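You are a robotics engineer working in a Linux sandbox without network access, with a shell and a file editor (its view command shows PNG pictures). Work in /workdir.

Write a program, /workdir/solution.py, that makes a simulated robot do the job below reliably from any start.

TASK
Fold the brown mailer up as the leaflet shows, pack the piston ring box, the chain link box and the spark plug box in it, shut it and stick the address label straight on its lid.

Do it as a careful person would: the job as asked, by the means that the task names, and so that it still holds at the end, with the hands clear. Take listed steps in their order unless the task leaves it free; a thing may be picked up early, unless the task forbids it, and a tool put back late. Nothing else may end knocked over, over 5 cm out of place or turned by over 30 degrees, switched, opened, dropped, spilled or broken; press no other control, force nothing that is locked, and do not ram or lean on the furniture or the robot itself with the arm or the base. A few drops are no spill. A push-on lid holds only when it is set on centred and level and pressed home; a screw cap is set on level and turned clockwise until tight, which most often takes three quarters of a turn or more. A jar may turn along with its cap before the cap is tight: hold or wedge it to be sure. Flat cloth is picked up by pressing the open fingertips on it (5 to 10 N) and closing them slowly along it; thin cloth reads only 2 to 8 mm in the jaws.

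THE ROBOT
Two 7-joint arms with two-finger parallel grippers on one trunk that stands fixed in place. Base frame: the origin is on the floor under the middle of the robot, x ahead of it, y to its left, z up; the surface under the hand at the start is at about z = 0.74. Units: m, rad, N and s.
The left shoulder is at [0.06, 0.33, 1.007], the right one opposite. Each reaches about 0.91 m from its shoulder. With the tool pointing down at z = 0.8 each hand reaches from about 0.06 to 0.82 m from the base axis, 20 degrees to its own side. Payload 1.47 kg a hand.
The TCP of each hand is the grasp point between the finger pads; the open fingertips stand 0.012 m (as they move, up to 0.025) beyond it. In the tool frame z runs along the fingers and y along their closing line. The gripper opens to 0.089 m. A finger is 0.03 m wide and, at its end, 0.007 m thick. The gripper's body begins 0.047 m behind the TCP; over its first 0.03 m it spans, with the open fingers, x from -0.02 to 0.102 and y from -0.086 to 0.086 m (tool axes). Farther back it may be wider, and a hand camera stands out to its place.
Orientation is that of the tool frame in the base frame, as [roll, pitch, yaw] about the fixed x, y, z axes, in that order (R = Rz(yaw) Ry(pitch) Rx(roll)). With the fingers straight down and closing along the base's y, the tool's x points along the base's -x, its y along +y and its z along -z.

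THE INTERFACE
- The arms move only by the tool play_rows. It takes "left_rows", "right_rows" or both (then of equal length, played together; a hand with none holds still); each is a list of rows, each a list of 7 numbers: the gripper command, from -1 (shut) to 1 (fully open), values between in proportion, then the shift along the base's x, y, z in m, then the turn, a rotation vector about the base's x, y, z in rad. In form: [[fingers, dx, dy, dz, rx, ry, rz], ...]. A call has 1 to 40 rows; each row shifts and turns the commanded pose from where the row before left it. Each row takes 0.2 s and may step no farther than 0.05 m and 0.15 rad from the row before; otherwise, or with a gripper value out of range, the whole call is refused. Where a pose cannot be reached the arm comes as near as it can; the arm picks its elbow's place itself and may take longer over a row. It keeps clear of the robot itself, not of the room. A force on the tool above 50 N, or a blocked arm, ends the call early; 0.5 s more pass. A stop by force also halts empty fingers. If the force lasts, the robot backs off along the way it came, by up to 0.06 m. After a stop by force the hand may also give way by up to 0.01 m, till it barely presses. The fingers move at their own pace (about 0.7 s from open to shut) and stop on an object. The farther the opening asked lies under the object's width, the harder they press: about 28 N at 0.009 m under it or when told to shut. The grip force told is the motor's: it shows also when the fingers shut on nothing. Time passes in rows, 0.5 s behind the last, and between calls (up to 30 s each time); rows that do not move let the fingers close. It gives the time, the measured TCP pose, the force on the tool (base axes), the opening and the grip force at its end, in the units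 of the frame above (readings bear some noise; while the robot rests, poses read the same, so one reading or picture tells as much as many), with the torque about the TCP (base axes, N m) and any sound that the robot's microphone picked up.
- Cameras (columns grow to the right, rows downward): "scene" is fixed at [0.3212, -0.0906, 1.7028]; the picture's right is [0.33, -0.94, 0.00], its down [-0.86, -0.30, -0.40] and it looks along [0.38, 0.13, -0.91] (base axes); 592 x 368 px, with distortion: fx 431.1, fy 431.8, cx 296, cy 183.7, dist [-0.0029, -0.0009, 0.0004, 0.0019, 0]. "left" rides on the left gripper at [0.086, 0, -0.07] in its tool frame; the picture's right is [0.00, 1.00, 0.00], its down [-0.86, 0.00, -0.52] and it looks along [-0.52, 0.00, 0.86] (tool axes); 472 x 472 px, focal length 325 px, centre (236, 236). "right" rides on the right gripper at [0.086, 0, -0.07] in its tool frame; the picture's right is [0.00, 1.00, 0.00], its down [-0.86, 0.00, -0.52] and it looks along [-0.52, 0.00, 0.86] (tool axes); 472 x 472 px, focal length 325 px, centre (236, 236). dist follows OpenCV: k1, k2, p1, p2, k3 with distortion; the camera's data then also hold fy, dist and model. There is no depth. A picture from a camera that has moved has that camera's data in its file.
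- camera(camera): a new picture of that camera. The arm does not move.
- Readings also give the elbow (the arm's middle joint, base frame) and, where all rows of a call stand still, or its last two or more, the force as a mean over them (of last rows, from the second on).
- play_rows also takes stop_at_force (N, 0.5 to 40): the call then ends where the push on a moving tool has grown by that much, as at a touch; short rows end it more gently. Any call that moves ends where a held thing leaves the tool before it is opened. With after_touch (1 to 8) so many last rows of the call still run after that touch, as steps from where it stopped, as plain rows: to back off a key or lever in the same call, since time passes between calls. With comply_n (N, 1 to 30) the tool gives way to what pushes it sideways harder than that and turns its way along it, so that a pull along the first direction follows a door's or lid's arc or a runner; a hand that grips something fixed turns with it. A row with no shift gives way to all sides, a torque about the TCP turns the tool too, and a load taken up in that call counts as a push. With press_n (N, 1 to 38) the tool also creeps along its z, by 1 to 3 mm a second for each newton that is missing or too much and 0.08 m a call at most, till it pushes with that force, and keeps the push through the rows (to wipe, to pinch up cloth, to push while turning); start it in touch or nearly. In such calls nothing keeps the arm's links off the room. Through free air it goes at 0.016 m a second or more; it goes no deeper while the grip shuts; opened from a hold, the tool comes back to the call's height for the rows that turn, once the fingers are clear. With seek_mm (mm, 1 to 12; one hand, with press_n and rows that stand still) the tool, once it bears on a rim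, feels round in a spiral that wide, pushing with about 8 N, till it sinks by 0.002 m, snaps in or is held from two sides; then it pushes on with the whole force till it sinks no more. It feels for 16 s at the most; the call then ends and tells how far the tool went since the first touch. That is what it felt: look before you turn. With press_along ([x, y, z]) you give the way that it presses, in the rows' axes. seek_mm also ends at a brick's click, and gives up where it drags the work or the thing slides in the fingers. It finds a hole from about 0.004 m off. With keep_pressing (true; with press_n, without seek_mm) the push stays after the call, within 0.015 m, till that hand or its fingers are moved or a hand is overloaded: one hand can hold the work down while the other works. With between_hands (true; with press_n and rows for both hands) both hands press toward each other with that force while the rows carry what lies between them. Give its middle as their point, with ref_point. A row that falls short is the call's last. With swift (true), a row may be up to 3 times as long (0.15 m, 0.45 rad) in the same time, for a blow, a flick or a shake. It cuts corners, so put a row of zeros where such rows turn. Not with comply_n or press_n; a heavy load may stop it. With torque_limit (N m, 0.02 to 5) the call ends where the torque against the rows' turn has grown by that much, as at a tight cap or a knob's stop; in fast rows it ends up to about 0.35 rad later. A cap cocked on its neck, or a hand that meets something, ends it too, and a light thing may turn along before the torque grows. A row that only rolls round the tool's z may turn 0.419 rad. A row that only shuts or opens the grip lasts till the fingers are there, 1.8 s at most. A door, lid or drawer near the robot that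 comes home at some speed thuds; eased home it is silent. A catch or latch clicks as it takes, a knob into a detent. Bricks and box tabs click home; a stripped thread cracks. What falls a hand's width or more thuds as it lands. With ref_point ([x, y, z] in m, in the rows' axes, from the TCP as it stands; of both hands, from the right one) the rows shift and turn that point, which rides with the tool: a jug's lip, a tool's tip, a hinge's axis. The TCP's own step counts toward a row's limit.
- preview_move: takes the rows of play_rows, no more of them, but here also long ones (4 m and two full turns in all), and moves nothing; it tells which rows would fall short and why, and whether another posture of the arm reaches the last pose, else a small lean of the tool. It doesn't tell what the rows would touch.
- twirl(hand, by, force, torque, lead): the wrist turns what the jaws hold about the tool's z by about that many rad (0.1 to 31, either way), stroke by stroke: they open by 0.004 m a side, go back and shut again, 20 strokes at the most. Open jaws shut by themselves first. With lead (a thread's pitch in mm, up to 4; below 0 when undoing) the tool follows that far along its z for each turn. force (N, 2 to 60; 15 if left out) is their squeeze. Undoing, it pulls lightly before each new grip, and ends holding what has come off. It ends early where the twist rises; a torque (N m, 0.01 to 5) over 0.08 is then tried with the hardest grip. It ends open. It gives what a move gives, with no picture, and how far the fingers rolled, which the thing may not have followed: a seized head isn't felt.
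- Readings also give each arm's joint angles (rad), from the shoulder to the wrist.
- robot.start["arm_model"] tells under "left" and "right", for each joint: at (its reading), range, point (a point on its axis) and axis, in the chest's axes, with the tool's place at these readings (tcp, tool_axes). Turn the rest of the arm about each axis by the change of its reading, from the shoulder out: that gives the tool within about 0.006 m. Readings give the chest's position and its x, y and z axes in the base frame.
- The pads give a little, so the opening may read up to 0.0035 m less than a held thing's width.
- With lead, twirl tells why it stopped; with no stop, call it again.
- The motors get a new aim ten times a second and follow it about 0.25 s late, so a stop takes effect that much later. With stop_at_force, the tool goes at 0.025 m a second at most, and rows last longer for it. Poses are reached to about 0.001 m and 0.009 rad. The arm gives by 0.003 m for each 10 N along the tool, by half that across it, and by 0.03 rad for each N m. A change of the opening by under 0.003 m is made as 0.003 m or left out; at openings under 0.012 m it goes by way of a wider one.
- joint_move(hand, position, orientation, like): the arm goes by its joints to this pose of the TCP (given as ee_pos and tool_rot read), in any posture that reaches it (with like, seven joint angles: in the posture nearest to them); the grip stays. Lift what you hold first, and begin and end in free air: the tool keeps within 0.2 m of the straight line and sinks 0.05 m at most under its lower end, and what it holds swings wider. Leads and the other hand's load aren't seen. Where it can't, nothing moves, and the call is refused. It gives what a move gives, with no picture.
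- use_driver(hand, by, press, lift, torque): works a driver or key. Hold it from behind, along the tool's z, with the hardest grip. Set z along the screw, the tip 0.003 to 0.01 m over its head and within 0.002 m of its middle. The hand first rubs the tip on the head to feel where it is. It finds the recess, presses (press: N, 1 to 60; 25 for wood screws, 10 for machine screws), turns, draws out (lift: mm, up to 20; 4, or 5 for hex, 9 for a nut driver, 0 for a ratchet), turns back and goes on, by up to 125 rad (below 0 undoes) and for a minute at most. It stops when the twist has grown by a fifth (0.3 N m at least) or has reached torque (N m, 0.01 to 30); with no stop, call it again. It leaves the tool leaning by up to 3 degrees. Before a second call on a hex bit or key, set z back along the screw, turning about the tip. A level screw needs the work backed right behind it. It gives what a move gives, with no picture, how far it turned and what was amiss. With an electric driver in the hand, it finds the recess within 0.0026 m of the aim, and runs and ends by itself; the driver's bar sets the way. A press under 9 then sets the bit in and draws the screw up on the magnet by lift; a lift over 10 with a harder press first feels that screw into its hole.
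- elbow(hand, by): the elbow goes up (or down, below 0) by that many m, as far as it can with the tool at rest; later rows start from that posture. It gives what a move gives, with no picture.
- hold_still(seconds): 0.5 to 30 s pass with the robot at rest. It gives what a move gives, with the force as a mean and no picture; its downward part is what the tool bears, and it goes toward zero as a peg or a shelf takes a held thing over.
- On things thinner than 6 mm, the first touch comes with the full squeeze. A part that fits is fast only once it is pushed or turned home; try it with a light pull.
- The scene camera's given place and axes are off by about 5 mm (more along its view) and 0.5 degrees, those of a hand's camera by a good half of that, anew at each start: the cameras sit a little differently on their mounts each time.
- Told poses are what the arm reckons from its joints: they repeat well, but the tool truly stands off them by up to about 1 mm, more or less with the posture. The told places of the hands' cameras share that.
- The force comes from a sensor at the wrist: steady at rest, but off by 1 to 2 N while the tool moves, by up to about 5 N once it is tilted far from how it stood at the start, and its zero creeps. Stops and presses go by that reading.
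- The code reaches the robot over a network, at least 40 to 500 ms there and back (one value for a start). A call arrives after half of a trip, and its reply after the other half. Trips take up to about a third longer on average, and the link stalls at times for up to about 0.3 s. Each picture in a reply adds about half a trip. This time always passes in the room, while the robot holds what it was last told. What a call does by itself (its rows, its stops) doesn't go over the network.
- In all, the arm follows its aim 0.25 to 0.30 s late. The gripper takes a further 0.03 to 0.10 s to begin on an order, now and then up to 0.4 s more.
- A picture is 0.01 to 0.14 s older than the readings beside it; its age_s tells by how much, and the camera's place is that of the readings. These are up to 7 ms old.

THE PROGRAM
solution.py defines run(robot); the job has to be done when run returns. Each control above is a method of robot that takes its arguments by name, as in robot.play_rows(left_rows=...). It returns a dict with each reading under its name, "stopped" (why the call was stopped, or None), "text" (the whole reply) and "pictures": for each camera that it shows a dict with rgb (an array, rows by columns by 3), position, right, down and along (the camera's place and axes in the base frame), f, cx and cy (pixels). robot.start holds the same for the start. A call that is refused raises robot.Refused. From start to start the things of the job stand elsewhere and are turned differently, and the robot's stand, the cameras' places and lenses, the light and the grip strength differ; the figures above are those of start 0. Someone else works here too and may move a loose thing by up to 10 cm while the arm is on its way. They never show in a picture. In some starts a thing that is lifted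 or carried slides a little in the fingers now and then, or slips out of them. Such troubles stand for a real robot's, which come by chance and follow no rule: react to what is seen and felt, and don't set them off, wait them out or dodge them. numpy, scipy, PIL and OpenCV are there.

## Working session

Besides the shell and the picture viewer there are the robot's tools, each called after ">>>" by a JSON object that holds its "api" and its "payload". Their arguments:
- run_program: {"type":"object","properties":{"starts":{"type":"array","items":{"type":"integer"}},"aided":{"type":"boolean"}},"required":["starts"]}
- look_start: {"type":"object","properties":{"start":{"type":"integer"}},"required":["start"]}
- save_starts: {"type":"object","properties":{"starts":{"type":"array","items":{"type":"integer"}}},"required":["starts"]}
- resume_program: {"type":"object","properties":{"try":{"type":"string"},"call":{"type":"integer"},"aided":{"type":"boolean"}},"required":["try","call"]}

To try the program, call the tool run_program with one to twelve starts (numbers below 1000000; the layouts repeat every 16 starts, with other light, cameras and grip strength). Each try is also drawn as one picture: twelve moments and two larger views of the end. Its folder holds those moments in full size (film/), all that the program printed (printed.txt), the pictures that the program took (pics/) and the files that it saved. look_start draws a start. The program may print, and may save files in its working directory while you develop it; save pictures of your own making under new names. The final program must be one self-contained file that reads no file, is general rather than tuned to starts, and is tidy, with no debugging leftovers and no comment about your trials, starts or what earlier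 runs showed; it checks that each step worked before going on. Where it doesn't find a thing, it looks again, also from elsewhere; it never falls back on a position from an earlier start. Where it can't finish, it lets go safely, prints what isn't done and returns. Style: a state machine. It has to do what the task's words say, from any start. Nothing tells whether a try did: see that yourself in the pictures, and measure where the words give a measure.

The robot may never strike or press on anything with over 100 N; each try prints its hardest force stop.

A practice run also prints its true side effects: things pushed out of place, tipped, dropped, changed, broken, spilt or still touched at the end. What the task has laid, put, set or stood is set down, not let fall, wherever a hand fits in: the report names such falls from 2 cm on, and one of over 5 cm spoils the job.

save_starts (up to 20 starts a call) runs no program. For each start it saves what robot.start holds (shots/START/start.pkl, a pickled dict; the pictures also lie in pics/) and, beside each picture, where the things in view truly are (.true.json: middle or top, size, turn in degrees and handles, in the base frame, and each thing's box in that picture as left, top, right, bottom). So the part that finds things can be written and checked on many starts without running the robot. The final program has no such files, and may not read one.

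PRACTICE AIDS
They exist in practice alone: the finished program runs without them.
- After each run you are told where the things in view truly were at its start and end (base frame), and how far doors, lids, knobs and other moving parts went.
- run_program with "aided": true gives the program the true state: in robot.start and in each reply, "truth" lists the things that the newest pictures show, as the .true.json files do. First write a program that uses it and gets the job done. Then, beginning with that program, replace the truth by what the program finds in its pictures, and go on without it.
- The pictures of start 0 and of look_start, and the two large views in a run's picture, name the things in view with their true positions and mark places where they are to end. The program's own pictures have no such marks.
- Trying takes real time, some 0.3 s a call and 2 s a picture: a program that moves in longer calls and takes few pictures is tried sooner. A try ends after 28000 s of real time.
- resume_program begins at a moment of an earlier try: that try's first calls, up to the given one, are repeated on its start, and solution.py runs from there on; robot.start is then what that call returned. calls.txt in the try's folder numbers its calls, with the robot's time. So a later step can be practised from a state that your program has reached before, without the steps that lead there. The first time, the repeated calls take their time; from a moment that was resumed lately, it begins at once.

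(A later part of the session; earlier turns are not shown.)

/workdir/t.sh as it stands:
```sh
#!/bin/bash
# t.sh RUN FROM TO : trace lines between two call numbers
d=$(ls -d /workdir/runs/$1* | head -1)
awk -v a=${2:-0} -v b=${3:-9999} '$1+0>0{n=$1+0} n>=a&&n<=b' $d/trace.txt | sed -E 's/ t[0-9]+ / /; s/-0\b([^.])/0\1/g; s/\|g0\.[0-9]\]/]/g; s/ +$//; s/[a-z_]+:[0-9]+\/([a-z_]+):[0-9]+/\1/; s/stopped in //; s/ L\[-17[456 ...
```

>>> {"api": "run_program", "payload": {"starts": [13,0,3,9], "aided": true}}

```text
start 13: the program ran to its end; ended at 710 s after 313 calls; force stops 1, the hardest at 50 N; side effects: parcel is still touched; picture: runs/088_start13/film.png
truly, at the start (base frame, m): brown mailer middle [0.459, -0.053, 0.741], turned -94.0 degrees; piston ring box middle [0.447, 0.264, 0.748], turned -10.0 degrees; brown mailer inside top [0.463, -0.053, 0.743], turned -94.0 degrees; chain link box middle [0.726, 0.177, 0.748], turned 61.0 degrees; spark plug box middle [0.581, 0.235, 0.75], turned -64.0 degrees; address label middle [0.638, -0.281, 0.815], turned -114.0 degrees; brown mailer right outer wall middle [0.45, -0.175, 0.741], turned to -0.0 degrees (shut 90.0, open 0.0); brown mailer right wall top middle [0.447, -0.21, 0.741], turned to 0.0 degrees (shut 90.0, open 0.0); brown mailer right front ear middle [0.367, -0.158, 0.741], turned to -0.0 degrees (shut 90.0, open 0.0); brown mailer right inner wall middle [0.445, -0.244, 0.741], turned to 0.0 degrees (shut 90.0, open 0.0); brown mailer right back ear middle [0.535, -0.17, 0.741], turned to 0.0 degrees (shut 90.0, open 0.0); brown mailer front wall middle [0.374, -0.047, 0.741], turned to 0.0 degrees (shut 90.0, open 0.0); brown mailer left inner wall middle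 [0.473, 0.138, 0.741], turned to 0.0 degrees (shut 90.0, open 0.0); new cylinder barrel middle [0.44, 0.428, 0.778], turned -90.0 degrees; brown mailer back wall middle [0.544, -0.059, 0.741], turned to -0.0 degrees (shut 90.0, open 0.0); brown mailer left wall top middle [0.47, 0.104, 0.741], turned to 0.0 degrees (shut 90.0, open 0.0)
truly, at the end (base frame, m): brown mailer middle [0.449, -0.007, 0.741], turned -90.0 degrees; piston ring box middle [0.451, 0.309, 0.748], turned -1.0 degrees; brown mailer inside top [0.453, -0.007, 0.743], turned -90.0 degrees; chain link box middle [0.726, 0.177, 0.748], turned 61.0 degrees; spark plug box middle [0.581, 0.249, 0.75], turned -45.0 degrees; address label middle [0.638, -0.281, 0.815], turned -114.0 degrees; brown mailer front wall middle [0.391, -0.008, 0.772], turned to 82.7 degrees (shut 90.0, open 0.0); brown mailer left front ear middle [0.385, 0.103, 0.771], turned to -12.9 degrees (shut 90.0, open 0.0); brown mailer left outer wall middle [0.448, 0.115, 0.742], turned to 0.1 degrees (shut 90.0, open 0.0); brown mailer back wall middle [0.509, -0.007, 0.773], turned to 79.5 degrees (shut 90.0, open 0.0); brown mailer left back ear middle [0.511, 0.104, 0.77], turned to -10.0 degrees (shut 90.0, open 0.0); brown mailer left wall top middle [0.448, 0.15, 0.742], turned to -0.1 degrees (shut 90.0, open 0.0); brown mailer right front ear middle [0.415, -0.096, 0.774], turned to 88.8 degrees (shut 90.0, open 0.0); brown mailer lid middle [0.545, -0.007, 0.846], turned to -24.7 degrees (shut 90.0, open 0.0); brown mailer right back ear middle [0.486, -0.097, 0.775], turned to 84.8 degrees (shut 90.0, open 0.0); brown mailer left lid wing middle [0.544, 0.096, 0.847], turned to 0.3 degrees (shut 90.0, open 0.0)
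truly, parts that move: brown mailer right outer wall turns from 90 (shut) to 0 (open) degrees: -0 at the start, -0 to 90.5 on the way, 51.1 at the end; brown mailer right wall top turns from 90 (shut) to 0 (open) degrees: 0 at the start, 0 to 70.3 on the way, 33.8 at the end; brown mailer right front ear turns from 90 (shut) to 0 (open) degrees: -0 at the start, -28.4 to 153 on the way, 88.8 at the end; brown mailer right inner wall turns from 90 (shut) to 0 (open) degrees: 0 at the start, 0 to 154.6 on the way, 81.4 at the end; brown mailer right back ear turns from 90 (shut) to 0 (open) degrees: 0 at the start, -23.7 to 148.3 on the way, 84.8 at the end; brown mailer front wall turns from 90 (shut) to 0 (open) degrees: 0 at the start, 0 to 147.2 on the way, 82.7 at the end; brown mailer left inner wall turns from 90 (shut) to 0 (open) degrees: 0 at the start, 0 to 0.1 on the way, 0 at the end; brown mailer back wall turns from 90 (shut) to 0 (open) degrees: -0 at the start, -0 to 145 on the way, 79.5 at the end
lock_side@258:the tabs have not clicked into the slots; lock_side@298:the tabs have not clicked into the slots; lock_side@313:a move was cut short (stopped in row 4 (left hand): the forc; END; recover; 313

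start 0: the program ran to its end; ended at 650 s after 302 calls; force stops 1, the hardest at 52 N; side effects: parcel is still touched; picture: runs/088_start0/film.png
truly, at the start (base frame, m): brown mailer middle [0.573, 0.088, 0.741], turned -115.0 degrees; piston ring box middle [0.814, 0.246, 0.748], turned -128.0 degrees; brown mailer inside top [0.576, 0.086, 0.743], turned -115.0 degrees; chain link box middle [0.562, 0.331, 0.748], turned 168.0 degrees; spark plug box middle [0.79, 0.338, 0.75], turned 3.0 degrees; address label middle [0.71, -0.266, 0.815], turned -100.0 degrees; new cylinder barrel middle [0.54, 0.478, 0.778], turned -90.0 degrees; new cylinder head middle [0.667, 0.478, 0.766], turned -90.0 degrees; brown mailer left front ear middle [0.543, 0.224, 0.741], turned to -0.0 degrees (shut 90.0, open 0.0); new camshaft middle [0.53, 0.626, 0.768], turned -90.0 degrees; brown mailer right inner wall middle [0.492, -0.086, 0.741], turned to 0.0 degrees (shut 90.0, open 0.0); brown mailer left inner wall middle [0.653, 0.261, 0.741], turned to 0.0 degrees (shut 90.0, open 0.0); brown mailer right wall top middle [0.506, -0.055, 0.741], turned to 0.0 degrees (shut 90.0, open 0.0); brown mailer left wall top middle [0.639, 0.23, 0.741], turned to 0.0 degrees (shut 90.0, open 0.0); brown mailer right outer wall middle [0.521, -0.024, 0.741], turned to -0.0 degrees (shut 90.0, open 0.0); brown mailer left outer wall middle [0.624, 0.199, 0.741], turned to -0.0 degrees (shut 90.0, open 0.0)
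truly, at the end (base frame, m): brown mailer middle [0.495, 0.007, 0.741], turned -89.0 degrees; piston ring box middle [0.814, 0.246, 0.748], turned -128.0 degrees; brown mailer inside top [0.499, 0.007, 0.743], turned -89.0 degrees; chain link box middle [0.562, 0.331, 0.748], turned 168.0 degrees; spark plug box middle [0.79, 0.338, 0.75], turned 3.0 degrees; address label middle [0.71, -0.266, 0.815], turned -100.0 degrees; brown mailer right inner wall middle [0.496, -0.093, 0.805], turned to 80.8 degrees (shut 90.0, open 0.0); brown mailer front wall middle [0.437, 0.007, 0.772], turned to 82.1 degrees (shut 90.0, open 0.0); brown mailer right wall top middle [0.496, -0.123, 0.795], turned to 34.4 degrees (shut 90.0, open 0.0); brown mailer back wall middle [0.554, 0.008, 0.773], turned to 81.5 degrees (shut 90.0, open 0.0); brown mailer right front ear middle [0.461, -0.082, 0.775], turned to 86.5 degrees (shut 90.0, open 0.0); brown mailer left outer wall middle [0.494, 0.13, 0.742], turned to 0.1 degrees (shut 90.0, open 0.0); brown mailer right outer wall middle [0.496, -0.103, 0.766], turned to 51.9 degrees (shut 90.0, open 0.0); brown mailer left front ear middle [0.43, 0.117, 0.771], turned to -12.9 degrees (shut 90.0, open 0.0); brown mailer left back ear middle [0.556, 0.119, 0.771], turned to -9.8 degrees (shut 90.0, open 0.0); brown mailer right lid wing middle [0.588, -0.094, 0.848], turned to 0.1 degrees (shut 90.0, open 0.0)
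truly, parts that move: brown mailer left front ear turns from 90 (shut) to 0 (open) degrees: -0 at the start, -28.2 to -0 on the way, -12.9 at the end; brown mailer right inner wall turns from 90 (shut) to 0 (open) degrees: 0 at the start, 0 to 154.5 on the way, 80.8 at the end; brown mailer left inner wall turns from 90 (shut) to 0 (open) degrees: 0 at the start, 0 to 0.2 on the way, 0.1 at the end; brown mailer right wall top turns from 90 (shut) to 0 (open) degrees: 0 at the start, 0 to 71.4 on the way, 34.4 at the end; brown mailer left wall top turns from 90 (shut) to 0 (open) degrees: 0 at the start, -0.2 to 0 on the way, -0.1 at the end; brown mailer right outer wall turns from 90 (shut) to 0 (open) degrees: -0 at the start, -0.1 to 90.4 on the way, 51.9 at the end; brown mailer left outer wall turns from 90 (shut) to 0 (open) degrees: -0 at the start, -0 to 0.1 on the way, 0.1 at the end; brown mailer back wall turns from 90 (shut) to 0 (open) degrees: -0 at the start, -0 to 144.8 on the way, 81.5 at the end
lock_side@252:the tabs have not clicked into the slots; lock_side@269:a move was cut short (stopped in row 7 (left hand): the forc; lock_side@302:the tabs have not clicked into the slots; END; recover; 302

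start 3: the program ran to its end; ended at 905 s after 382 calls; force stops 1, the hardest at 52 N; side effects: parcel is still touched; picture: runs/088_start3/film.png
truly, at the start (base frame, m): brown mailer middle [0.561, -0.011, 0.741], turned 15.0 degrees; piston ring box middle [0.674, 0.319, 0.748], turned 99.0 degrees; brown mailer inside top [0.56, -0.007, 0.743], turned 15.0 degrees; chain link box middle [0.487, 0.364, 0.748], turned 101.0 degrees; spark plug box middle [0.594, 0.394, 0.75], turned 179.0 degrees; address label middle [0.636, -0.201, 0.815], turned -124.0 degrees; brown mailer left front ear middle [0.474, -0.121, 0.741], turned to -0.0 degrees (shut 90.0, open 0.0); brown mailer left outer wall middle [0.442, -0.042, 0.741], turned to -0.0 degrees (shut 90.0, open 0.0); brown mailer left wall top middle [0.409, -0.051, 0.741], turned to -0.0 degrees (shut 90.0, open 0.0); brown mailer left inner wall middle [0.375, -0.059, 0.741], turned to 0.0 degrees (shut 90.0, open 0.0); brown mailer front wall middle [0.582, -0.094, 0.741], turned to 0.0 degrees (shut 90.0, open 0.0); brown mailer left back ear middle [0.432, 0.042, 0.741], turned to 0.0 degrees (shut 90.0, open 0.0); new cylinder barrel middle [0.44, 0.528, 0.778], turned -90.0 degrees; brown mailer back wall middle [0.539, 0.072, 0.741], turned to -0.0 degrees (shut 90.0, open 0.0); brown mailer tuck flap middle [0.498, 0.23, 0.741], turned to -0.0 degrees (shut 90.0, open 0.0); label feeder middle [0.676, -0.228, 0.777], turned -124.0 degrees
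truly, at the end (base frame, m): brown mailer middle [0.445, 0.019, 0.741], turned -87.0 degrees; piston ring box middle [0.705, 0.329, 0.748], turned 89.0 degrees; brown mailer inside top [0.449, 0.02, 0.743], turned -87.0 degrees; chain link box middle [0.475, 0.369, 0.748], turned 89.0 degrees; spark plug box middle [0.594, 0.394, 0.75], turned 179.0 degrees; address label middle [0.636, -0.201, 0.815], turned -124.0 degrees; brown mailer right inner wall middle [0.451, -0.08, 0.805], turned to 81.2 degrees (shut 90.0, open 0.0); brown mailer front wall middle [0.387, 0.016, 0.772], turned to 83.1 degrees (shut 90.0, open 0.0); brown mailer right wall top middle [0.453, -0.11, 0.795], turned to 34.0 degrees (shut 90.0, open 0.0); brown mailer back wall middle [0.503, 0.023, 0.773], turned to 81.8 degrees (shut 90.0, open 0.0); brown mailer right front ear middle [0.416, -0.07, 0.774], turned to 89.3 degrees (shut 90.0, open 0.0); brown mailer left outer wall middle [0.438, 0.142, 0.742], turned to 0.1 degrees (shut 90.0, open 0.0); brown mailer left front ear middle [0.375, 0.126, 0.771], turned to -15.3 degrees (shut 90.0, open 0.0); brown mailer right outer wall middle [0.451, -0.091, 0.766], turned to 51.9 degrees (shut 90.0, open 0.0); brown mailer left back ear middle [0.502, 0.134, 0.771], turned to -12.7 degrees (shut 90.0, open 0.0); brown mailer right lid wing middle [0.543, -0.078, 0.848], turned to 0.2 degrees (shut 90.0, open 0.0)
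truly, parts that move: brown mailer left front ear turns from 90 (shut) to 0 (open) degrees: -0 at the start, -33 to 0.2 on the way, -15.3 at the end; brown mailer left outer wall turns from 90 (shut) to 0 (open) degrees: -0 at the start, -0 to 0.1 on the way, 0.1 at the end; brown mailer left wall top turns from 90 (shut) to 0 (open) degrees: -0 at the start, -0.3 to -0 on the way, -0.2 at the end; brown mailer left inner wall turns from 90 (shut) to 0 (open) degrees: 0 at the start, 0 to 0.3 on the way, 0.1 at the end; brown mailer front wall turns from 90 (shut) to 0 (open) degrees: 0 at the start, -0.1 to 148.2 on the way, 83.1 at the end; brown mailer left back ear turns from 90 (shut) to 0 (open) degrees: 0 at the start, -27.9 to 0.4 on the way, -12.7 at the end; brown mailer back wall turns from 90 (shut) to 0 (open) degrees: -0 at the start, -0.1 to 146.8 on the way, 81.8 at the end; brown mailer tuck flap turns from 90 (shut) to 0 (open) degrees: -0 at the start, -0 to 2.1 on the way, 0.6 at the end
lock_side@330:the tabs have not clicked into the slots; lock_side@347:a move was cut short (stopped in row 7 (left hand): the forc; lock_side@382:the tabs have not clicked into the slots; END; recover; 382

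start 9: the program ran to its end; ended at 778 s after 354 calls; force stops 0; side effects: parcel is still touched; picture: runs/088_start9/film.png
truly, at the start (base frame, m): brown mailer middle [0.48, 0.109, 0.741], turned -78.0 degrees; piston ring box middle [0.492, 0.396, 0.748], turned 124.0 degrees; brown mailer inside top [0.484, 0.11, 0.743], turned -78.0 degrees; chain link box middle [0.598, 0.329, 0.748], turned -26.0 degrees; spark plug box middle [0.368, 0.269, 0.75], turned 104.0 degrees; address label middle [0.66, -0.214, 0.815], turned -121.0 degrees; brown mailer right front ear middle [0.42, -0.017, 0.741], turned to -0.0 degrees (shut 90.0, open 0.0); brown mailer right wall top middle [0.512, -0.045, 0.741], turned to 0.0 degrees (shut 90.0, open 0.0); brown mailer right outer wall middle [0.505, -0.011, 0.741], turned to -0.0 degrees (shut 90.0, open 0.0); brown mailer right inner wall middle [0.519, -0.078, 0.741], turned to 0.0 degrees (shut 90.0, open 0.0); new cylinder barrel middle [0.44, 0.528, 0.778], turned -90.0 degrees; brown mailer right back ear middle [0.585, 0.017, 0.741], turned to 0.0 degrees (shut 90.0, open 0.0); brown mailer front wall middle [0.396, 0.092, 0.741], turned to 0.0 degrees (shut 90.0, open 0.0); new cylinder head middle [0.567, 0.528, 0.766], turned -90.0 degrees; brown mailer left inner wall middle [0.44, 0.297, 0.741], turned to 0.0 degrees (shut 90.0, open 0.0); brown mailer left wall top middle [0.447, 0.263, 0.741], turned to 0.0 degrees (shut 90.0, open 0.0)
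truly, at the end (base frame, m): brown mailer middle [0.453, 0.014, 0.741], turned -86.0 degrees; piston ring box middle [0.492, 0.396, 0.748], turned 124.0 degrees; brown mailer inside top [0.457, 0.014, 0.743], turned -86.0 degrees; chain link box middle [0.598, 0.329, 0.748], turned -26.0 degrees; spark plug box middle [0.4, 0.38, 0.75], turned 135.0 degrees; address label middle [0.66, -0.214, 0.815], turned -121.0 degrees; brown mailer right inner wall middle [0.46, -0.086, 0.805], turned to 80.5 degrees (shut 90.0, open 0.0); brown mailer front wall middle [0.395, 0.01, 0.772], turned to 83.2 degrees (shut 90.0, open 0.0); brown mailer right wall top middle [0.462, -0.116, 0.795], turned to 34.6 degrees (shut 90.0, open 0.0); brown mailer back wall middle [0.511, 0.017, 0.773], turned to 81.6 degrees (shut 90.0, open 0.0); brown mailer left outer wall middle [0.445, 0.136, 0.742], turned to 0.2 degrees (shut 90.0, open 0.0); brown mailer right front ear middle [0.425, -0.076, 0.774], turned to 89.2 degrees (shut 90.0, open 0.0); brown mailer left front ear middle [0.382, 0.12, 0.771], turned to -14.7 degrees (shut 90.0, open 0.0); brown mailer right outer wall middle [0.46, -0.097, 0.766], turned to 51.9 degrees (shut 90.0, open 0.0); brown mailer left back ear middle [0.508, 0.128, 0.771], turned to -10.0 degrees (shut 90.0, open 0.0); brown mailer right lid wing middle [0.552, -0.083, 0.847], turned to -0.0 degrees (shut 90.0, open 0.0)
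truly, parts that move: brown mailer right front ear turns from 90 (shut) to 0 (open) degrees: -0 at the start, -32.1 to 151 on the way, 89.2 at the end; brown mailer right wall top turns from 90 (shut) to 0 (open) degrees: 0 at the start, -0.4 to 74.6 on the way, 34.6 at the end; brown mailer right outer wall turns from 90 (shut) to 0 (open) degrees: -0 at the start, -0.1 to 90.4 on the way, 51.9 at the end; brown mailer right inner wall turns from 90 (shut) to 0 (open) degrees: 0 at the start, 0 to 154.6 on the way, 80.5 at the end; brown mailer right back ear turns from 90 (shut) to 0 (open) degrees: 0 at the start, -23.8 to 151.1 on the way, 85.1 at the end; brown mailer front wall turns from 90 (shut) to 0 (open) degrees: 0 at the start, 0 to 148 on the way, 83.2 at the end; brown mailer left inner wall turns from 90 (shut) to 0 (open) degrees: 0 at the start, 0 to 0.3 on the way, 0.1 at the end; brown mailer left wall top turns from 90 (shut) to 0 (open) degrees: 0 at the start, -0.2 to 0 on the way, -0.2 at the end
lock_side@262:the side wall is not between the jaws; lock_side@309:the tabs have not clicked into the slots; lock_side@354:the tabs have not clicked into the slots; END; recover; 354
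```

```bash
cd /workdir; W=200 ./t.sh 088_start13 232 260; W=200 ./t.sh 088_start0 226 253
```

```text
232 home L[-37 -4 4|-2 -1 26] M -1 -1 0 0
233 look L[-37 -4 4|-2 -1 26] R[175 -70 250|0 0 0] M -1 -1 0 0
235 look L[-37 -4 4|-2 -1 26] R[175 91 250|0 0 0] M -1 -1 0 0
237 look L[-37 -4 4|-2 -1 26] M -1 -1 0 0
  LOOK (1,) err 0.2 0.9 0.2 FR=84/83 Lfr=-14/-13 Rfr=90/91 BA=78/77 LI=-25/-24 TU=2/1 Lba=-11/-10 Rba=90/88 Rou=48/49 Rri=15/4 Rin=82/92 cpu1.3
STATE lock_side 237 1
238 lock_side:1312 L[-36 -4 4|-2 -1 26] R[200 0 200|0 0 0] M 0 -1 0 0
239 lock_side:1313 L[-36 -4 4|-2 -1 26] R[161 0 96|0 0 0|g62.1] M 0 -1 0 0
240 lock_side:1315 L[-36 -4 4|-2 -1 26] R[78 1 22|0 0 4|g29.7/3] M 0 -1 0 0 Rba=90 Rin=127 Rou=90 Rri=27
241 lock_side:1316 L[-36 -4 4|-2 -1 26] R[84 1 21|-4 3 0|g15.9/11] M 0 -1 0 0 Rin=124 Rri=46
242 lock_side:1317 L[-36 -4 4|-2 -1 25] R[88 1 20|-2 2 2|g9.2/26] M 0 -1 0 0 BA=78 Rri=56
243 lock_side:1319 L[-36 -4 4|-1 -1 25] R[85 0 21|-4 1 2|g14.3/5] M 0 -1 0 0 Rri=50
244 lock_side:1320 L[-35 -3 4|-1 1 24] R[86 9 24|-2 -3 4|g13.5/4] M 1 1 1 0 Rin=122 Rri=52
245 lock_side:1321 L[-35 -3 4|-1 1 24] R[88 10 23|-1 -4 4|g9.7/13] M 1 1 1 0 Rri=56
246 lock_side:1326 L[-35 -3 4|-1 1 24] R[88 10 23|-2 -1 4|g9.7/12] M 1 1 1 0 Rri=58
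247 lock_side:1326 L[-35 -3 4|0 1 24] R[88 10 22|-5 1 4|g9.2/13] M 1 1 1 0 Rin=121
248 lock_side:1326 L[-35 -3 4|0 1 24] R[88 10 22|-5 2 12|g9.7/12] M 1 1 1 0 BA=80
249 lock_side:1326 L[-35 -3 4|0 1 24] R[88 10 22|-3 0 16|g9.7/12] M 1 1 1 0 Rri=60
250 lock_side:1326 L[-35 -3 4|0 1 24] R[88 10 20|-6 2 17|g9.7/12] M 1 1 1 0
251 lock_side:1326 L[-35 -4 4|0 1 24] R[89 9 19|-6 4 26|g9.7/12] M 1 1 1 0 Rin=119
252 lock_side:1326 L[-35 -4 4|0 1 24] R[89 9 18|-4 1 31|g9.7/12] M 1 1 1 0
253 lock_side:1326 L[-35 -4 4|0 1 24] R[88 9 18|-4 1 31|g9.7/12] M 1 1 1 0 Rri=62
254 lock_side:1329 L[-35 -4 4|0 1 25] R[89 9 18|2 -1 1|g9.7/13] M 1 1 1 0 Rin=117
255 grip L[-35 -3 4|0 1 24] R[89 9 19|3 -2 3|g14.9] M 1 1 1 0 Rri=59
256 lock_side:1331 L[-35 -4 4|0 1 24] R[88 12 24|-1 0 0|g14.9] M 1 1 1 0 Rin=121 Rri=55
257 lock_side:1332 L[-35 -4 4|0 1 24] R[88 12 30|-1 1 0|g24.0] M 1 1 1 0 Rri=48
258 lock_side:1333 L[-35 -4 4|0 1 24] R[88 -1 90|0 0 0|g24.0] M 1 1 1 0 Rba=85 Rin=84 Rou=52 Rri=31
TROUBLE the tabs have not clicked into the slots
STATE recover 258 1
259 back_off L[-35 -4 4|0 1 25] R[88 -7 129|0 0 0|g24.0] M 1 1 1 0
260 back_off L[-45 -13 104|0 0 0] R[88 -7 129|0 0 0|g24.0] M -2 -3 1 0
227 look L[-37 -4 4|-2 -1 27] R[175 90 250|0 0 0] M -1 -1 1 0
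229 look L[-37 -4 4|-2 -1 27] M -1 -1 1 0
  LOOK (1,) err -0.4 0.7 -0.4 FR=87/82 Lfr=-17/-13 Rfr=90/90 BA=77/77 LI=-23/-24 TU=0/1 Lba=-10/-10 Rba=90/88 Rou=49/50 Rri=13/4 Rin=80/92 cpu1.4
STATE lock_side 229 1
230 lock_side:1312 L[-36 -4 4|-2 -1 27] R[200 0 200|0 0 0] M 0 -1 0 0
231 lock_side:1313 L[-36 -4 4|-1 -2 28] R[161 -1 95|0 0 0|g61.6] M 0 -1 0 0
232 lock_side:1315 L[-36 -4 4|-1 -1 27] R[77 1 24|0 0 6|g30.7/4] M 0 -1 0 0 Rin=128 Rou=90 Rri=23
233 lock_side:1316 L[-36 -4 4|-1 -1 27] R[84 1 22|-3 1 3|g17.9/15] M 0 -1 0 0 Rin=125 Rri=43
234 lock_side:1317 L[-36 -4 4|-1 -1 27] R[88 1 21|1 2 3|g9.1/28] M 0 -1 0 0 Rin=123 Rri=57
235 lock_side:1319 L[-36 -4 4|-1 -1 27] R[86 0 21|-4 2 2|g14.7/4] M 0 -1 0 0 BA=79 Rri=50
236 lock_side:1320 L[-36 -4 4|-1 -1 27] R[86 9 23|-3 -2 3|g14.4/3] M 0 0 0 0
237 lock_side:1321 L[-36 -4 4|-1 -1 27] R[87 10 22|-2 -3 4|g12.5/4] M 0 0 0 0 Rri=54
238 lock_side:1326 L[-36 -4 4|0 -1 27] R[88 10 22|-3 0 1|g11.5/4] M 0 0 0 0
239 lock_side:1326 L[-36 -4 5|0 -1 1] R[89 9 21|-1 -1 2|g11.5/3] M 1 0 0 0 Rin=121 Rri=56 row 4 (right hand): the held thing left the tool;
240 take_up_a L[-36 -3 5|-2 -3 32] R[88 9 21|0 0 0|g11.5/3] M 1 0 0 0
241 lock_side:1326 L[-36 -3 5|-2 -3 31] R[89 9 21|-3 0 1|g11.2/2] M 1 0 0 0
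242 lock_side:1326 L[-36 -3 5|-1 -3 31] R[89 9 20|-5 2 9|g10.9] M 1 0 0 0
243 lock_side:1326 L[-36 -3 5|-1 -3 31] R[89 9 19|-6 4 15|g10.4] M 1 0 0 0 BA=80 Rri=58
244 lock_side:1326 L[-36 -3 5|-1 -3 31] R[89 9 18|-6 2 20|g10.4] M 1 0 0 0
245 lock_side:1326 L[-36 -3 5|-1 -3 31] R[89 9 18|-5 3 24|g10.4] M 1 0 0 0 Rin=116 Rri=62
246 lock_side:1326 L[-36 -3 5|-1 -3 30] R[89 9 17|-4 1 30|g10.4] M 1 0 0 0 Rin=112 Rri=67
247 lock_side:1326 L[-36 -3 5|-1 -2 30] R[89 9 17|-5 1 31|g10.4] M 1 0 0 0
248 lock_side:1329 L[-36 -3 5|-1 -3 31] R[90 9 19|-1 0 4|g9.9] M 1 0 0 0
249 grip L[-36 -3 5|-1 -3 31] R[90 9 19|0 -1 3|g15.2] M 1 0 0 0 Rba=90 Rin=117 Rri=60
250 lock_side:1331 L[-36 -3 5|-1 -3 31] R[89 13 24|-1 0 0|g15.2] M 1 0 0 0 Rin=120 Rri=54
251 lock_side:1332 L[-36 -3 5|-1 -3 31] R[87 12 30|-1 0 1|g24.3] M 1 0 0 0 Rin=117 Rri=48
252 lock_side:1333 L[-36 -3 5|-1 -3 31] R[88 0 90|0 0 0|g24.3] M 1 0 0 0 Rba=85 Rfr=87 Rin=82 Rou=52 Rri=33
TROUBLE the tabs have not clicked into the slots
STATE recover 252 1
253 back_off L[-36 -3 5|-1 -3 31] R[88 -7 130|0 0 0|g24.3] M 1 0 0 0
```

```bash
cd /workdir; grep -n "STATE\|TROUBLE" runs/086_start0/trace.txt | tail -14; grep -n "def lock" -A32 steps.py | head -80; grep -n "def side" -A22 steps.py
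```

```text
24:STATE clear_table 33 1
26:STATE square_up 33 1
56:STATE front_wall 65 1
86:STATE back_wall 95 1
133:STATE ears 142 1
161:STATE side_wall 169 1
185:TROUBLE a move was cut short (stopped in row 7 (right hand): the force on the tool passed its limit at 50 N (the readings are from after the stop); the commanded pose is now the measured one)
186:STATE recover 192 1
191:STATE side_wall 197 1
215:STATE lock_side 220 1
239:STATE ears 244 -1
267:STATE side_wall 271 -1
295:STATE lock_side 298 -1
315:TROUBLE the tabs have not clicked into the slots
38:def side(b,s):
39-    h,o=('right','left') if s>0 else ('left','right'); M=lambda *L:[mir(q,s) for q in L]; az=180 if s>0 else 0
40-    at=lambda x,z,l=0:[x+15,0,z,l,0,180]
41-    b.go(h,*M([245,0,60,0,0,180]),v=40,w=0.14)
42-    b.pry(h,(s*220,0),(-s,0),az,63,7,[0,15,35,55,75])
43-    b.go(h,*M(at(226,1)),v=15); b.show('eng')
44-    b.go(h,*M(at(211,1),at(206,12),at(196,24),at(175,35),at(150,40,5),at(125,40,10),at(108,36,12),at(100,24,10),at(100,14,6)),v=8); b.show('in')
45-    b.wait(6); b.go(h,*M(at(108,36,12),at(150,42,10),at(195,42,0)),v=15); b.show('rel')
46-    b.pry(h,(s*160,0),(-s,0),az,68,7,[0,15,30,45],release=False)
47-    b.go(h,*M(at(125,45,5),at(105,42,10),at(90,40,15)),v=8); b.show('out'); b.wait(4)
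48-    b.go(h,*M(at(125,45,10),at(170,45,0),at(170,110,0)),v=15); b.show('rel')
49-def J(x,z,gap,lean,y=0): return [x+gap/2*C(lean)-short(gap)*S(lean),y,z-gap/2*S(lean)-short(gap)*C(lean),lean,0,270]
50-def roll(b,s):
51-    h='right' if s>0 else 'left'; M=lambda *L:[mir(q,s) for q in L]
52-    b.go(h,*M([185,0,120,10,0,262]),v=30,w=0.14)
53-    W=[(135,112,62,25),(110,92,62,25),(76,78,60,25),(58,70,48,25),(56,58,42,18),(59,44,36,10),(62,30,32,2),(63,20,30,0)]
54-    b.go(h,*M(J(*W[0])),gaps=[62]); b.go(h,*M(*[J(*w) for w in W[1:]]),gaps=[w[2] for w in W[1:]],v=7); b.show('rolled')
55-    b.go(h,*M([86,0,20,0,0,270]),gaps=[13],v=2); b.show('13')
56-    b.go(h,*M([87.5,0,20,0,0,270]),g=0,still=5); b.show('shut')
57-    b.go(h,*M([87.5,0,20,0,0,270]),g=13,still=1)
58-    b.go(h,*M([88,7,24,0,-15,270],[88,12,23,0,-28,270],[93,12,22,0,-28,270]),v=6,w=0.1,still=1); b.show('bias')
59-    for z in(15,11,8,5,2):
60-        b.go(h,*M([93,12,z,0,-28,270]),v=3,still=2); b.show(z)
```

```bash
cd /workdir; W=200 ./t.sh 086_start0 218 238;  W=200 ./t.sh 086_start0 296 316; cat runs/055*/printed.txt | cut -c1-220 | tail -20; cat runs/058*/printed.txt | cut -c1-220 | tail -20
```

```text
218 side_wall:1276 L[-36 -5 5|0 1 26] R[185 0 111|0 0 0] M 0 -1 1 0 Rfr=89 Rou=50
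219 home L[-36 -5 5|0 1 26] M 0 -1 1 0 Rba=90
  LOOK (1,) err -0.1 1.6 -0.9 FR=87/84 Lfr=-15/-14 Rfr=90/89 BA=82/81 LI=-32/-32 TU=1/1 Lba=-30/-31 Rba=90/90 Rou=48/50 Rri=18/1 Rin=85/91 cpu0.5
STATE lock_side 220 1
221 lock_side:1297 L[-36 -5 5|0 1 26] R[199 0 201|0 0 0] M 0 -2 1 0
222 lock_side:1298 L[-36 -5 5|-1 0 26] R[161 -1 96|0 0 0|g61.6] M 0 -2 1 0
223 lock_side:1299 L[-36 -6 5|-1 -1 3] R[78 1 23|0 0 1|g30.7] M 0 -2 1 0 Rin=132 Rou=90 Rri=19 row 23 (right hand): the held thing left the tool
224 take_up_a L[-35 -5 5|-1 -2 27] R[78 1 24|1 1 0|g30.7] M 1 -2 0 0
225 lock_side:1299 L[-35 -5 5|-1 -1 27] R[78 1 23|2 0 5|g30.7] M 1 -2 0 0
226 lock_side:1300 L[-35 -5 5|-1 -2 27] R[86 1 22|1 2 3|g14.7] M 1 -2 0 0 Rin=124 Rri=47
227 lock_side:1301 L[-35 -5 5|-1 -2 27] R[89 1 20|2 2 2|g9.1] M 1 -2 0 0 Rin=121 Rri=58
228 lock_side:1302 L[-35 -5 5|-1 -2 27] R[87 0 20|-1 0 0|g13.6] M 1 -2 0 0 Rri=52
229 lock_side:1303 L[-35 -5 5|-1 -2 28] R[90 12 23|-5 0 1|g14.1] M 1 -2 0 0 Rin=123 Rri=54
230 lock_side:1306 L[-35 -5 5|-1 -1 27] R[90 12 19|-3 -2 8|g13.6] M 1 -2 0 0 Rin=121 Rri=58
231 lock_side:1306 L[-35 -5 5|-1 -1 27] R[90 12 17|-2 -4 16|g13.1] M 1 -2 0 0 Rin=112 Rri=67
232 lock_side:1306 L[-35 -5 5|-1 -1 27] R[90 12 17|0 -6 20|g13.1] M 1 -2 0 0 Rin=109 Rri=70
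233 lock_side:1306 L[-35 -5 5|-1 -1 27] R[89 11 16|0 -7 25|g13.1] M 1 -2 0 0 Rin=103 Rri=76
234 lock_side:1306 L[-35 -5 5|-1 -1 26] R[89 11 15|1 -8 30|g13.1] M 1 -1 0 0 FR=86 Rin=100 Rri=81  heard: click, click
235 lock_side:1309 L[-35 -5 5|-1 -1 27] R[89 12 24|0 0 0|g13.1] M 1 -1 0 0 BA=87
236 lock_side:1310 L[-35 -5 5|-1 -1 27] R[88 12 30|0 0 0|g24.0] M 1 -1 0 0
237 lock_side:1311 L[-35 -5 5|-1 -1 27] R[88 0 90|0 0 0|g24.0] M 1 -1 0 0
238 ease_off L[-35 -4 5|0 -1 0] R[88 0 90|0 0 0|g24.0] M 1 -1 0 0
296 side_wall:1276 L[-185 1 110|0 0 0] R[41 -3 4|7 -1 29] M 6 2 -1 0
297 home R[41 -3 4|6 0 28] M 5 2 -1 0
  LOOK (-1,) err 0.5 0.6 -0.2 FR=87/87 Lfr=90/90 BA=91/89 LI=-33/-32 TU=1/1 Lba=90/92 Lou=44/84 Lri=16/2 Lin=83/91 cpu1.2
STATE lock_side 298 -1
299 lock_side:1297 L[-199 1 199|0 0 0] R[35 -5 4|6 0 28] M 0 -1 0 0
300 lock_side:1298 L[-161 0 94|0 -1 0|g62.1] R[35 -5 4|6 0 28] M 0 -1 0 0
301 lock_side:1299 L[-78 1 22|-1 -1 5|g29.6] R[35 -5 4|5 0 28] M 0 -1 0 0 Lba=90 Lin=140 Lou=90 Lri=13
302 lock_side:1300 L[-84 1 21|3 1 2|g17.3] R[35 -5 4|6 0 28] M 0 -1 0 0 Lin=130 Lri=39
303 lock_side:1301 L[-88 1 20|0 3 1|g9.1] R[35 -5 4|5 0 28] M 0 -1 0 0 Lin=122 Lri=58
304 lock_side:1302 L[-86 -1 19|3 -1 0|g14.4] R[35 -5 4|5 0 28] M -1 -1 0 0 Lin=125 Lri=48
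305 lock_side:1303 L[-87 4 22|0 0 0|g14.4] R[35 -5 5|0 -1 2] M -1 -1 0 0 row 3 (left hand): the held thing left the tool;
306 take_up_a L[-87 4 22|-1 0 0|g14.4] R[34 -5 4|7 -2 31] M -1 -1 0 0
307 lock_side:1303 L[-89 12 24|1 0 1|g14.1] R[34 -5 5|0 -1 3] M -3 0 -1 0 Lin=123 Lri=50 row 6 (left hand): the held thing left the tool;
308 take_up_a L[-89 12 24|0 1 1|g14.1] R[34 -4 4|6 -1 33] M -4 0 -1 0
309 lock_side:1303 L[-90 11 22|4 1 1|g14.1] R[34 -4 4|5 -1 33] M -4 0 -1 0
310 lock_side:1306 L[-90 10 19|1 -5 12|g13.1] R[34 -4 4|5 0 32] M -4 0 -1 0 Lin=122 Lri=54
311 lock_side:1306 L[-89 10 17|0 -5 17|g13.6] R[34 -4 4|5 0 32] M -4 0 -1 0 Lin=106 Lri=70
312 lock_side:1306 L[-89 10 17|-2 -8 24|g13.6] R[34 -4 4|5 0 32] M -4 0 -1 0
313 lock_side:1306 L[-89 10 16|-2 -8 29|g13.6] R[34 -4 4|5 0 31] M -4 0 -1 0
314 lock_side:1306 L[-89 10 16|-4 -10 37|g14.1] R[34 -4 4|4 1 31] M -4 0 -1 0
315 lock_side:1309 L[-89 11 23|-1 -1 -1|g13.6] R[34 -4 4|5 0 32] M -4 0 -1 0 Lin=120 Lri=54
316 lock_side:1310 L[-88 11 30|1 0 1|g23.7] R[34 -4 4|5 0 32] M -4 0 -1 0 Lin=117 Lri=47
open t379 L[-98 85 29|-0 -0 -0|g0] R[82 14 24|1 0 -0|g23] M 0 0 3 y0 t1 | BW=83 FW=86 LBE=2 RFE=89 RIW=103 ROW=89 RWT=63
shut t396 L[-21 -4 3|-0 -0 23|g0] R[87 14 23|-0 4 0|g9] M 0 0 1 y0 t0 | BW=83 FW=86 LBE=2 LFE=-8 LID=-31 RFE=90 RIW=119 ROW=90 RWT=60
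12 t397 L[-21 -4 3|-0 -0 23|g0] R[88 12 22|-1 0 0|g12] M 0 0 1 y0 t0 | BW=83 FW=86 LBE=2 LFE=-8 LID=-31 RFE=90 RIW=118 ROW=90 RWT=60
bias t399 L[-21 -4 3|0 -0 23|g0] R[90 12 22|-6 2 -2|g13] M 0 0 1 y0 t0 | BW=83 FW=86 LBE=2 LFE=-8 LID=-31 RFE=90 RIW=118 ROW=90 RWT=61
19 t400 L[-21 -4 3|0 0 23|g0] R[89 12 22|-5 -0 4|g13] M 0 0 1 y0 t0 | BW=83 FW=86 LBE=2 LFE=-8 LID=-31 RFE=90 RIW=118 ROW=90 RWT=62
16 t402 L[-21 -4 3|0 -0 23|g0] R[90 12 19|-6 -0 5|g13] M 0 0 1 y0 t0 | BW=83 FW=86 LBE=2 LFE=-8 LID=-31 RFE=90 RIW=117 ROW=90 RWT=63
13 t403 L[-21 -4 3|1 0 22|g0] R[90 12 17|-5 -2 11|g13] M 0 0 1 y0 t0 | BW=83 FW=86 LBE=2 LFE=-8 LID=-31 RFE=90 RIW=104 ROW=90 RWT=76
   !! heard: click, click
10 t404 L[-21 -4 3|1 0 22|g0] R[89 12 16|-4 -3 16|g13] M 0 0 1 y0 t0 | BW=87 FW=87 LBE=2 LFE=-8 LID=-31 RFE=90 RIW=100 ROW=90 RWT=80
7 t406 L[-21 -4 3|1 0 22|g0] R[89 12 15|-2 -5 23|g12] M 0 0 1 y0 t0 | BW=88 FW=88 LBE=2 LFE=-8 LID=-31 RFE=90 RIW=94 ROW=90 RWT=86
4 t407 L[-21 -4 3|1 1 22|g0] R[89 12 14|-1 -7 30|g12] M 0 0 1 y0 t0 | BW=88 FW=88 LBE=2 LFE=-8 LID=-31 RFE=90 RIW=91 ROW=90 RWT=90
2 t408 L[-21 -4 3|1 1 22|g0] R[89 12 14|-1 -9 34|g12] M 0 0 1 y0 t0 | BW=88 FW=88 LBE=2 LFE=-8 LID=-31 RFE=90 RIW=89 ROW=90 RWT=92
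e90 t469 L[-101 -21 13|-2 -0 -0|g0] R[36 -4 4|0 0 27|g0] M 0 1 1 y0 t0 | BW=89 FW=87 LBE=90 LID=-31 RBE=90 RFE=90 RIW=95 ROW=90 RWT=84
fe t480 L[-62 -23 12|-0 1 0|g0] R[36 -4 4|0 0 28|g0] M 0 1 1 y0 t0 | BW=89 FW=87 LBE=90 LID=-31 RBE=90 RFE=90 RIW=95 ROW=90 RWT=84
rel t482 L[-135 -12 20|-0 0 -0|g0] R[36 -4 4|0 -0 28|g0] M 0 1 1 y0 t0 | BW=89 FW=87 LBE=90 LID=-31 RBE=90 RFE=90 RIW=95 ROW=90 RWT=84
pry 0:12.5 15:7.3 35:7.9 55:6.0 75:1.0 t500 L[-191 -2 57|-2 0 1|g0] R[36 -4 4|1 0 28|g0] M 0 0 1 y0 t0 | BW=89 FW=87 LBE=90 LIW=59 LOW=5 LID=-31 RBE=90 RFE=90 RIW=95 ROW=90 RWT=84
eng t503 L[-241 -0 1|0 0 0|g0] R[36 -4 4|0 -0 28|g0] M 0 0 1 y0 t0 | BW=89 FW=87 LBE=90 LIW=26 LID=-31 RBE=90 RFE=90 RIW=95 ROW=90 RWT=84
in t508 L[-114 0 15|1 0 2|g0] R[36 -4 4|1 -0 28|g0] M 0 0 1 y0 t0 | BW=89 FW=87 LBE=90 LIW=155 LID=-31 RBE=90 RFE=90 RIW=95 ROW=90 RWT=84
rel t518 L[-210 0 42|-0 -0 0|g0] R[36 -4 4|1 0 28|g0] M 0 0 1 y0 t0 | BW=89 FW=87 LBE=90 LIW=91 LID=-31 RBE=90 RFE=90 RIW=95 ROW=90 RWT=84
pry 0:10.8 15:6.4 30:5.5 45:10.1 t529 L[-158 -1 47|-9 -1 5|g0] R[37 -4 4|1 0 28|g0] M 1 -0 1 y0 t0 | BW=89 FW=87 LBE=90 LIW=93 LOW=41 LID=-31 RBE=90 RFE=90 RIW=95 ROW=90 RWT=84
out t531 L[-106 1 41|-2 0 0|g0] R[40 -4 4|6 -1 29|g0] M 5 2 1 y-1 t0 | BW=89 FW=87 LBE=90 LIW=92 LOW=86 LID=-31 RBE=90 RFE=90 RIW=95 ROW=90 RWT=84
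rel t539 L[-185 -1 110|-0 0 -0|g0] R[40 -4 4|5 -1 29|g0] M 4 2 1 y-1 t0 | BW=89 FW=87 LBE=90 LIW=92 LOW=86 LID=-31 RBE=90 RFE=90 RIW=95 ROW=90 RWT=84
rolled t551 L[-76 0 23|3 0 4|g30] R[40 -4 4|4 -1 29|g0] M 4 2 1 y-1 t0 | BW=89 FW=87 LBE=90 LIW=139 LOW=90 LID=-31 RBE=90 RFE=90 RIW=95 ROW=90 RWT=84
13 t553 L[-82 -1 20|7 1 -0|g15] R[38 -5 4|3 -1 28|g0] M 2 1 1 y-1 t0 | BW=89 FW=87 LBE=90 LIW=128 LOW=90 LID=-31 RBE=90 RFE=90 RIW=95 ROW=90 RWT=84
shut t555 L[-86 -1 19|6 1 0|g9] R[38 -5 4|2 -0 28|g0] M 2 1 1 y-1 t0 | BW=89 FW=87 LBE=90 LIW=122 LOW=90 LID=-31 RBE=90 RFE=90 RIW=95 ROW=90 RWT=84
bias t559 L[-88 10 24|8 -0 -1|g14] R[38 -4 4|2 -0 28|g0] M 2 1 1 y-1 t0 | BW=89 FW=87 LBE=90 LIW=124 LOW=90 LID=-31 RBE=90 RFE=90 RIW=95 ROW=90 RWT=84
15 t561 L[-88 11 19|5 -1 6|g14] R[38 -4 4|2 -0 28|g0] M 2 1 1 y-1 t0 | BW=89 FW=87 LBE=90 LIW=121 LOW=90 LID=-31 RBE=90 RFE=90 RIW=95 ROW=90 RWT=84
11 t563 L[-88 10 17|3 -2 12|g14] R[38 -4 4|2 0 28|g0] M 2 1 1 y-1 t0 | BW=89 FW=87 LBE=90 LIW=108 LOW=90 LID=-31 RBE=90 RFE=90 RIW=95 ROW=90 RWT=84
   !! heard: click, click
8 t564 L[-88 10 16|1 -3 16|g13] R[38 -4 4|2 0 28|g0] M 2 1 1 y-1 t0 | BW=89 FW=87 LBE=90 LIW=99 LOW=90 LID=-31 RBE=90 RFE=90 RIW=95 ROW=90 RWT=84
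5 t566 L[-87 10 15|0 -4 23|g13] R[38 -4 4|2 1 27|g0] M 2 1 1 y-1 t0 | BW=89 FW=87 LBE=90 LIW=96 LOW=90 LID=-31 RBE=90 RFE=90 RIW=95 ROW=90 RWT=84
2 t567 L[-87 9 14|-2 -6 29|g13] R[38 -4 4|2 1 27|g0] M 2 1 1 y-1 t0 | BW=89 FW=87 LBE=90 LIW=93 LOW=90 LID=-31 RBE=90 RFE=90 RIW=95 ROW=90 RWT=84
```

```bash
cd /workdir; for s in 13 3; do grep -n "STATE\|LOOK\|BA=\|FR=" runs/088_start$s/trace.txt | awk '/STATE front_wall/{p=1} p' | sed -E 's/L\[[^]]*\] R\[[^]]*\]//; s/^[0-9]+://; s/ M [-0-9 ]+ / /' | cut -c1-130 | head -52; done
```

```text
STATE front_wall 75 1
  LOOK (1,) err 0.3 -0.2 -0.5 cpu0.3
  LOOK (1,) err 0.4 -0.3 -0.5 cpu0.3
91 t194 front_wal:1161/pry:704  FR=11  
92 t196 front_wal:1161/pry:704  FR=22  
93 t198 front_wal:1161/pry:704  FR=44  
94 t200 front_wal:1161/pry:704  FR=60  
95 t202 front_wal:1162  FR=27  
97 t209 front_wal:1165  FR=144 Lfr=-18 Rfr=-18  
98 t219 front_wal:1167/wait:581  FR=147 Lfr=-28 Rfr=-28  
99 t223 front_wal:1168  FR=88 Lfr=-13 Rfr=-13  
  LOOK () err -0.3 0.6 0.0 FR=88/87 Lfr=-14/-13 Rfr=-13/-13 cpu1.9
STATE back_wall 110 1
  LOOK (-1,) err -0.3 0.7 0.0 FR=88/87 Lfr=-13/-13 Rfr=-13/-13 cpu0.4
  LOOK (-1,) err -0.4 0.7 0.0 FR=87/86 Lfr=-14/-13 Rfr=-13/-13 cpu0.5
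120 t269 back_wall:1201  FR=86  
126 t280 back_wall:1202/pry:704  BA=13 LI=10 Lwi=3  
127 t282 back_wall:1202/pry:704  BA=29 LI=13 Lwi=8  
128 t284 back_wall:1202/pry:704  BA=48  
129 t286 back_wall:1203  BA=13 Lwi=0  
  LOOK (-1,) err -0.5 0.1 0.2 FR=86/86 Lfr=-13/-13 Rfr=-13/-13 BA=13/13 LI=-2/13 cpu1.1
141 t311 back_wall:1210/pry:704  BA=20 LI=0  
142 t313 back_wall:1210/pry:704  BA=25 LI=3  
143 t315 back_wall:1210/pry:704  BA=31 LI=5  
144 t316 back_wall:1210/pry:704  BA=37 LI=7 TU=2  
145 t323 back_wall:1215  BA=96 LI=1  
146 t324 back_wall:1216/track:587  BA=104  
147 t325 back_wall:1216/track:587  BA=114 LI=-2  
148 t326 back_wall:1216/track:587  BA=121 LI=-12  
149 t328 back_wall:1216/track:587  BA=133 LI=-33  
150 t329 back_wall:1216/track:587  BA=137 LI=-40 Lba=-4 Rba=-4  
151 t330 back_wall:1216/track:587  BA=142 LI=-47 Lba=-12 Rba=-12  
152 t340 back_wall:1217/wait:581  BA=145 LI=-52 Lba=-24 Rba=-24  
153 t344 back_wall:1218  BA=96 LI=-24 Lba=-10  
154 t348 back_wall:1219  BA=82 Rba=-10  
  LOOK () err -0.2 0.2 0.4 FR=87/86 Lfr=-14/-13 Rfr=-13/-13 BA=83/81 LI=-26/-23 TU=2/1 Lba=-11/-10 Rba=-11/-10 cpu2.1
STATE ears 165 1
  LOOK (1,) err -0.1 0.1 0.4 FR=86/86 Lfr=-14/-13 Rfr=-13/-13 BA=83/81 LI=-25/-23 TU=2/1 Lba=-11/-10 Rba=-10/-10 cpu0.7
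  LOOK (1,) err 0.0 0.3 0.4 FR=86/86 Lfr=-14/-13 Rfr=-13/-13 BA=83/81 LI=-25/-23 TU=2/1 Lba=-11/-10 Rba=-10/-10 cpu0.6
176 t397 ears:1239  BA=88 Rba=86  
177 t399 ears:1241  BA=78 Rba=148  
182 t419 ears:1248  FR=83 Rfr=153  
187 t438 ears:1255  FR=85  
188 t440 ears:1256  FR=83  
190 t444 ears:1255  BA=76  
  LOOK (1,) err 0.0 0.9 0.3 FR=83/83 Lfr=-14/-13 Rfr=90/91 BA=78/77 LI=-25/-24 TU=2/1 Lba=-11/-10 Rba=90/88 cpu1.3
STATE side_wall 198 1
  LOOK (1,) err 0.2 0.9 0.2 FR=84/83 Lfr=-14/-13 Rfr=90/91 BA=78/77 LI=-25/-24 TU=2/1 Lba=-11/-10 Rba=90/88 Rou=48/49 Rri=15/4 Rin
STATE lock_side 237 1
242 t571 lock_side:1317  BA=78 Rri=56  
248 t581 lock_side:1326  BA=80  
STATE recover 258 1
STATE front_wall 141 1
  LOOK (1,) err -0.3 -0.8 0.0 cpu0.4
  LOOK (1,) err -0.3 -0.9 0.1 cpu0.4
158 t352 front_wal:1161/pry:704  FR=9  
159 t354 front_wal:1161/pry:704  FR=20  
160 t357 front_wal:1161/pry:704  FR=42  
161 t360 front_wal:1161/pry:704  FR=60  
162 t361 front_wal:1162  FR=28  
164 t368 front_wal:1165  FR=145 Lfr=-20 Rfr=-20  
165 t379 front_wal:1167/wait:581  FR=148 Lfr=-33 Rfr=-33  
166 t384 front_wal:1168  FR=88 Lfr=-16 Rfr=-16  
  LOOK () err -0.5 -0.0 -0.4 FR=89/88 Lfr=-16/-16 Rfr=-16/-16 cpu1.7
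STATE back_wall 177 1
  LOOK (-1,) err -0.4 0.2 -0.4 FR=89/88 Lfr=-16/-16 Rfr=-16/-16 cpu0.4
184 t427 hold_down:960/press:647  FR=86  
  LOOK (-1,) err -0.4 0.4 -0.4 FR=86/86 Lfr=-16/-16 Rfr=-16/-16 cpu0.4
194 t445 back_wall:1202/pry:704  BA=13 LI=10 Lwi=4  
195 t448 back_wall:1202/pry:704  BA=30 LI=13 Lwi=7  
196 t450 back_wall:1202/pry:704  BA=50  
197 t453 back_wall:1203  BA=14 Lwi=1  
  LOOK (-1,) err -0.2 -0.5 -0.2 FR=86/86 Lfr=-16/-16 Rfr=-16/-16 BA=14/14 LI=-2/12 cpu0.8
210 t481 back_wall:1210/pry:704  BA=20  
211 t483 back_wall:1210/pry:704  BA=26 LI=2  
212 t484 back_wall:1210/pry:704  BA=31 LI=5  
213 t486 back_wall:1210/pry:704  BA=38 LI=7 TU=2  
214 t493 back_wall:1215  BA=96 LI=1  
215 t494 back_wall:1216/track:587  BA=106  
216 t496 back_wall:1216/track:587  BA=115 LI=-3  
217 t497 back_wall:1216/track:587  BA=121 LI=-13  
218 t498 back_wall:1216/track:587  BA=134 LI=-35  
219 t499 back_wall:1216/track:587  BA=138 LI=-41 Lba=-6 Rba=-6  
220 t501 back_wall:1216/track:587  BA=143 LI=-48 Lba=-16 Rba=-16  
221 t512 back_wall:1217/wait:581  BA=147 LI=-54 Lba=-28 Rba=-28  
222 t515 back_wall:1218  BA=92 LI=-25 Lba=-13  
223 t520 back_wall:1219  BA=83 Rba=-13  
  LOOK () err -0.5 -0.4 -0.1 FR=86/85 Lfr=-16/-16 Rfr=-16/-16 BA=84/83 LI=-27/-25 TU=1/1 Lba=-13/-13 Rba=-13/-13 cpu2.5
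STATE ears 234 1
  LOOK (1,) err -0.4 -0.4 -0.2 FR=86/85 Lfr=-17/-16 Rfr=-15/-16 BA=83/83 LI=-25/-25 TU=1/1 Lba=-13/-13 Rba=-12/-13 cpu0.5
  LOOK (1,) err -0.3 -0.3 -0.2 FR=85/85 Lfr=-17/-16 Rfr=-15/-16 BA=83/83 LI=-25/-25 TU=1/1 Lba=-13/-13 Rba=-12/-13 cpu0.5
246 t575 ears:1239  BA=89 Rba=86  
247 t577 ears:1241  BA=79 Rba=149  
251 t596 ears:1246  FR=84 Rfr=88  
253 t608 ears:1249/wait:581  FR=83  
257 t620 ears:1255  FR=85  
258 t621 ears:1256  FR=84  
260 t626 ears:1255  BA=77  
  LOOK (1,) err -0.2 -0.0 -0.1 FR=84/84 Lfr=-17/-16 Rfr=90/92 BA=79/78 LI=-25/-25 TU=1/1 Lba=-13/-13 Rba=90/89 cpu1.3
STATE side_wall 268 1
  LOOK (1,) err -0.1 -0.1 -0.3 FR=84/84 Lfr=-17/-15 Rfr=90/92 BA=79/78 LI=-26/-25 TU=1/1 Lba=-13/-13 Rba=90/89 Rou=48/50 Rri=15/1 
STATE lock_side 307 1
312 t762 lock_side:1317  BA=79 Rin=123 Rri=56  
322 t779 lock_side:1326  BA=80 Rin=119 Rri=59  
```

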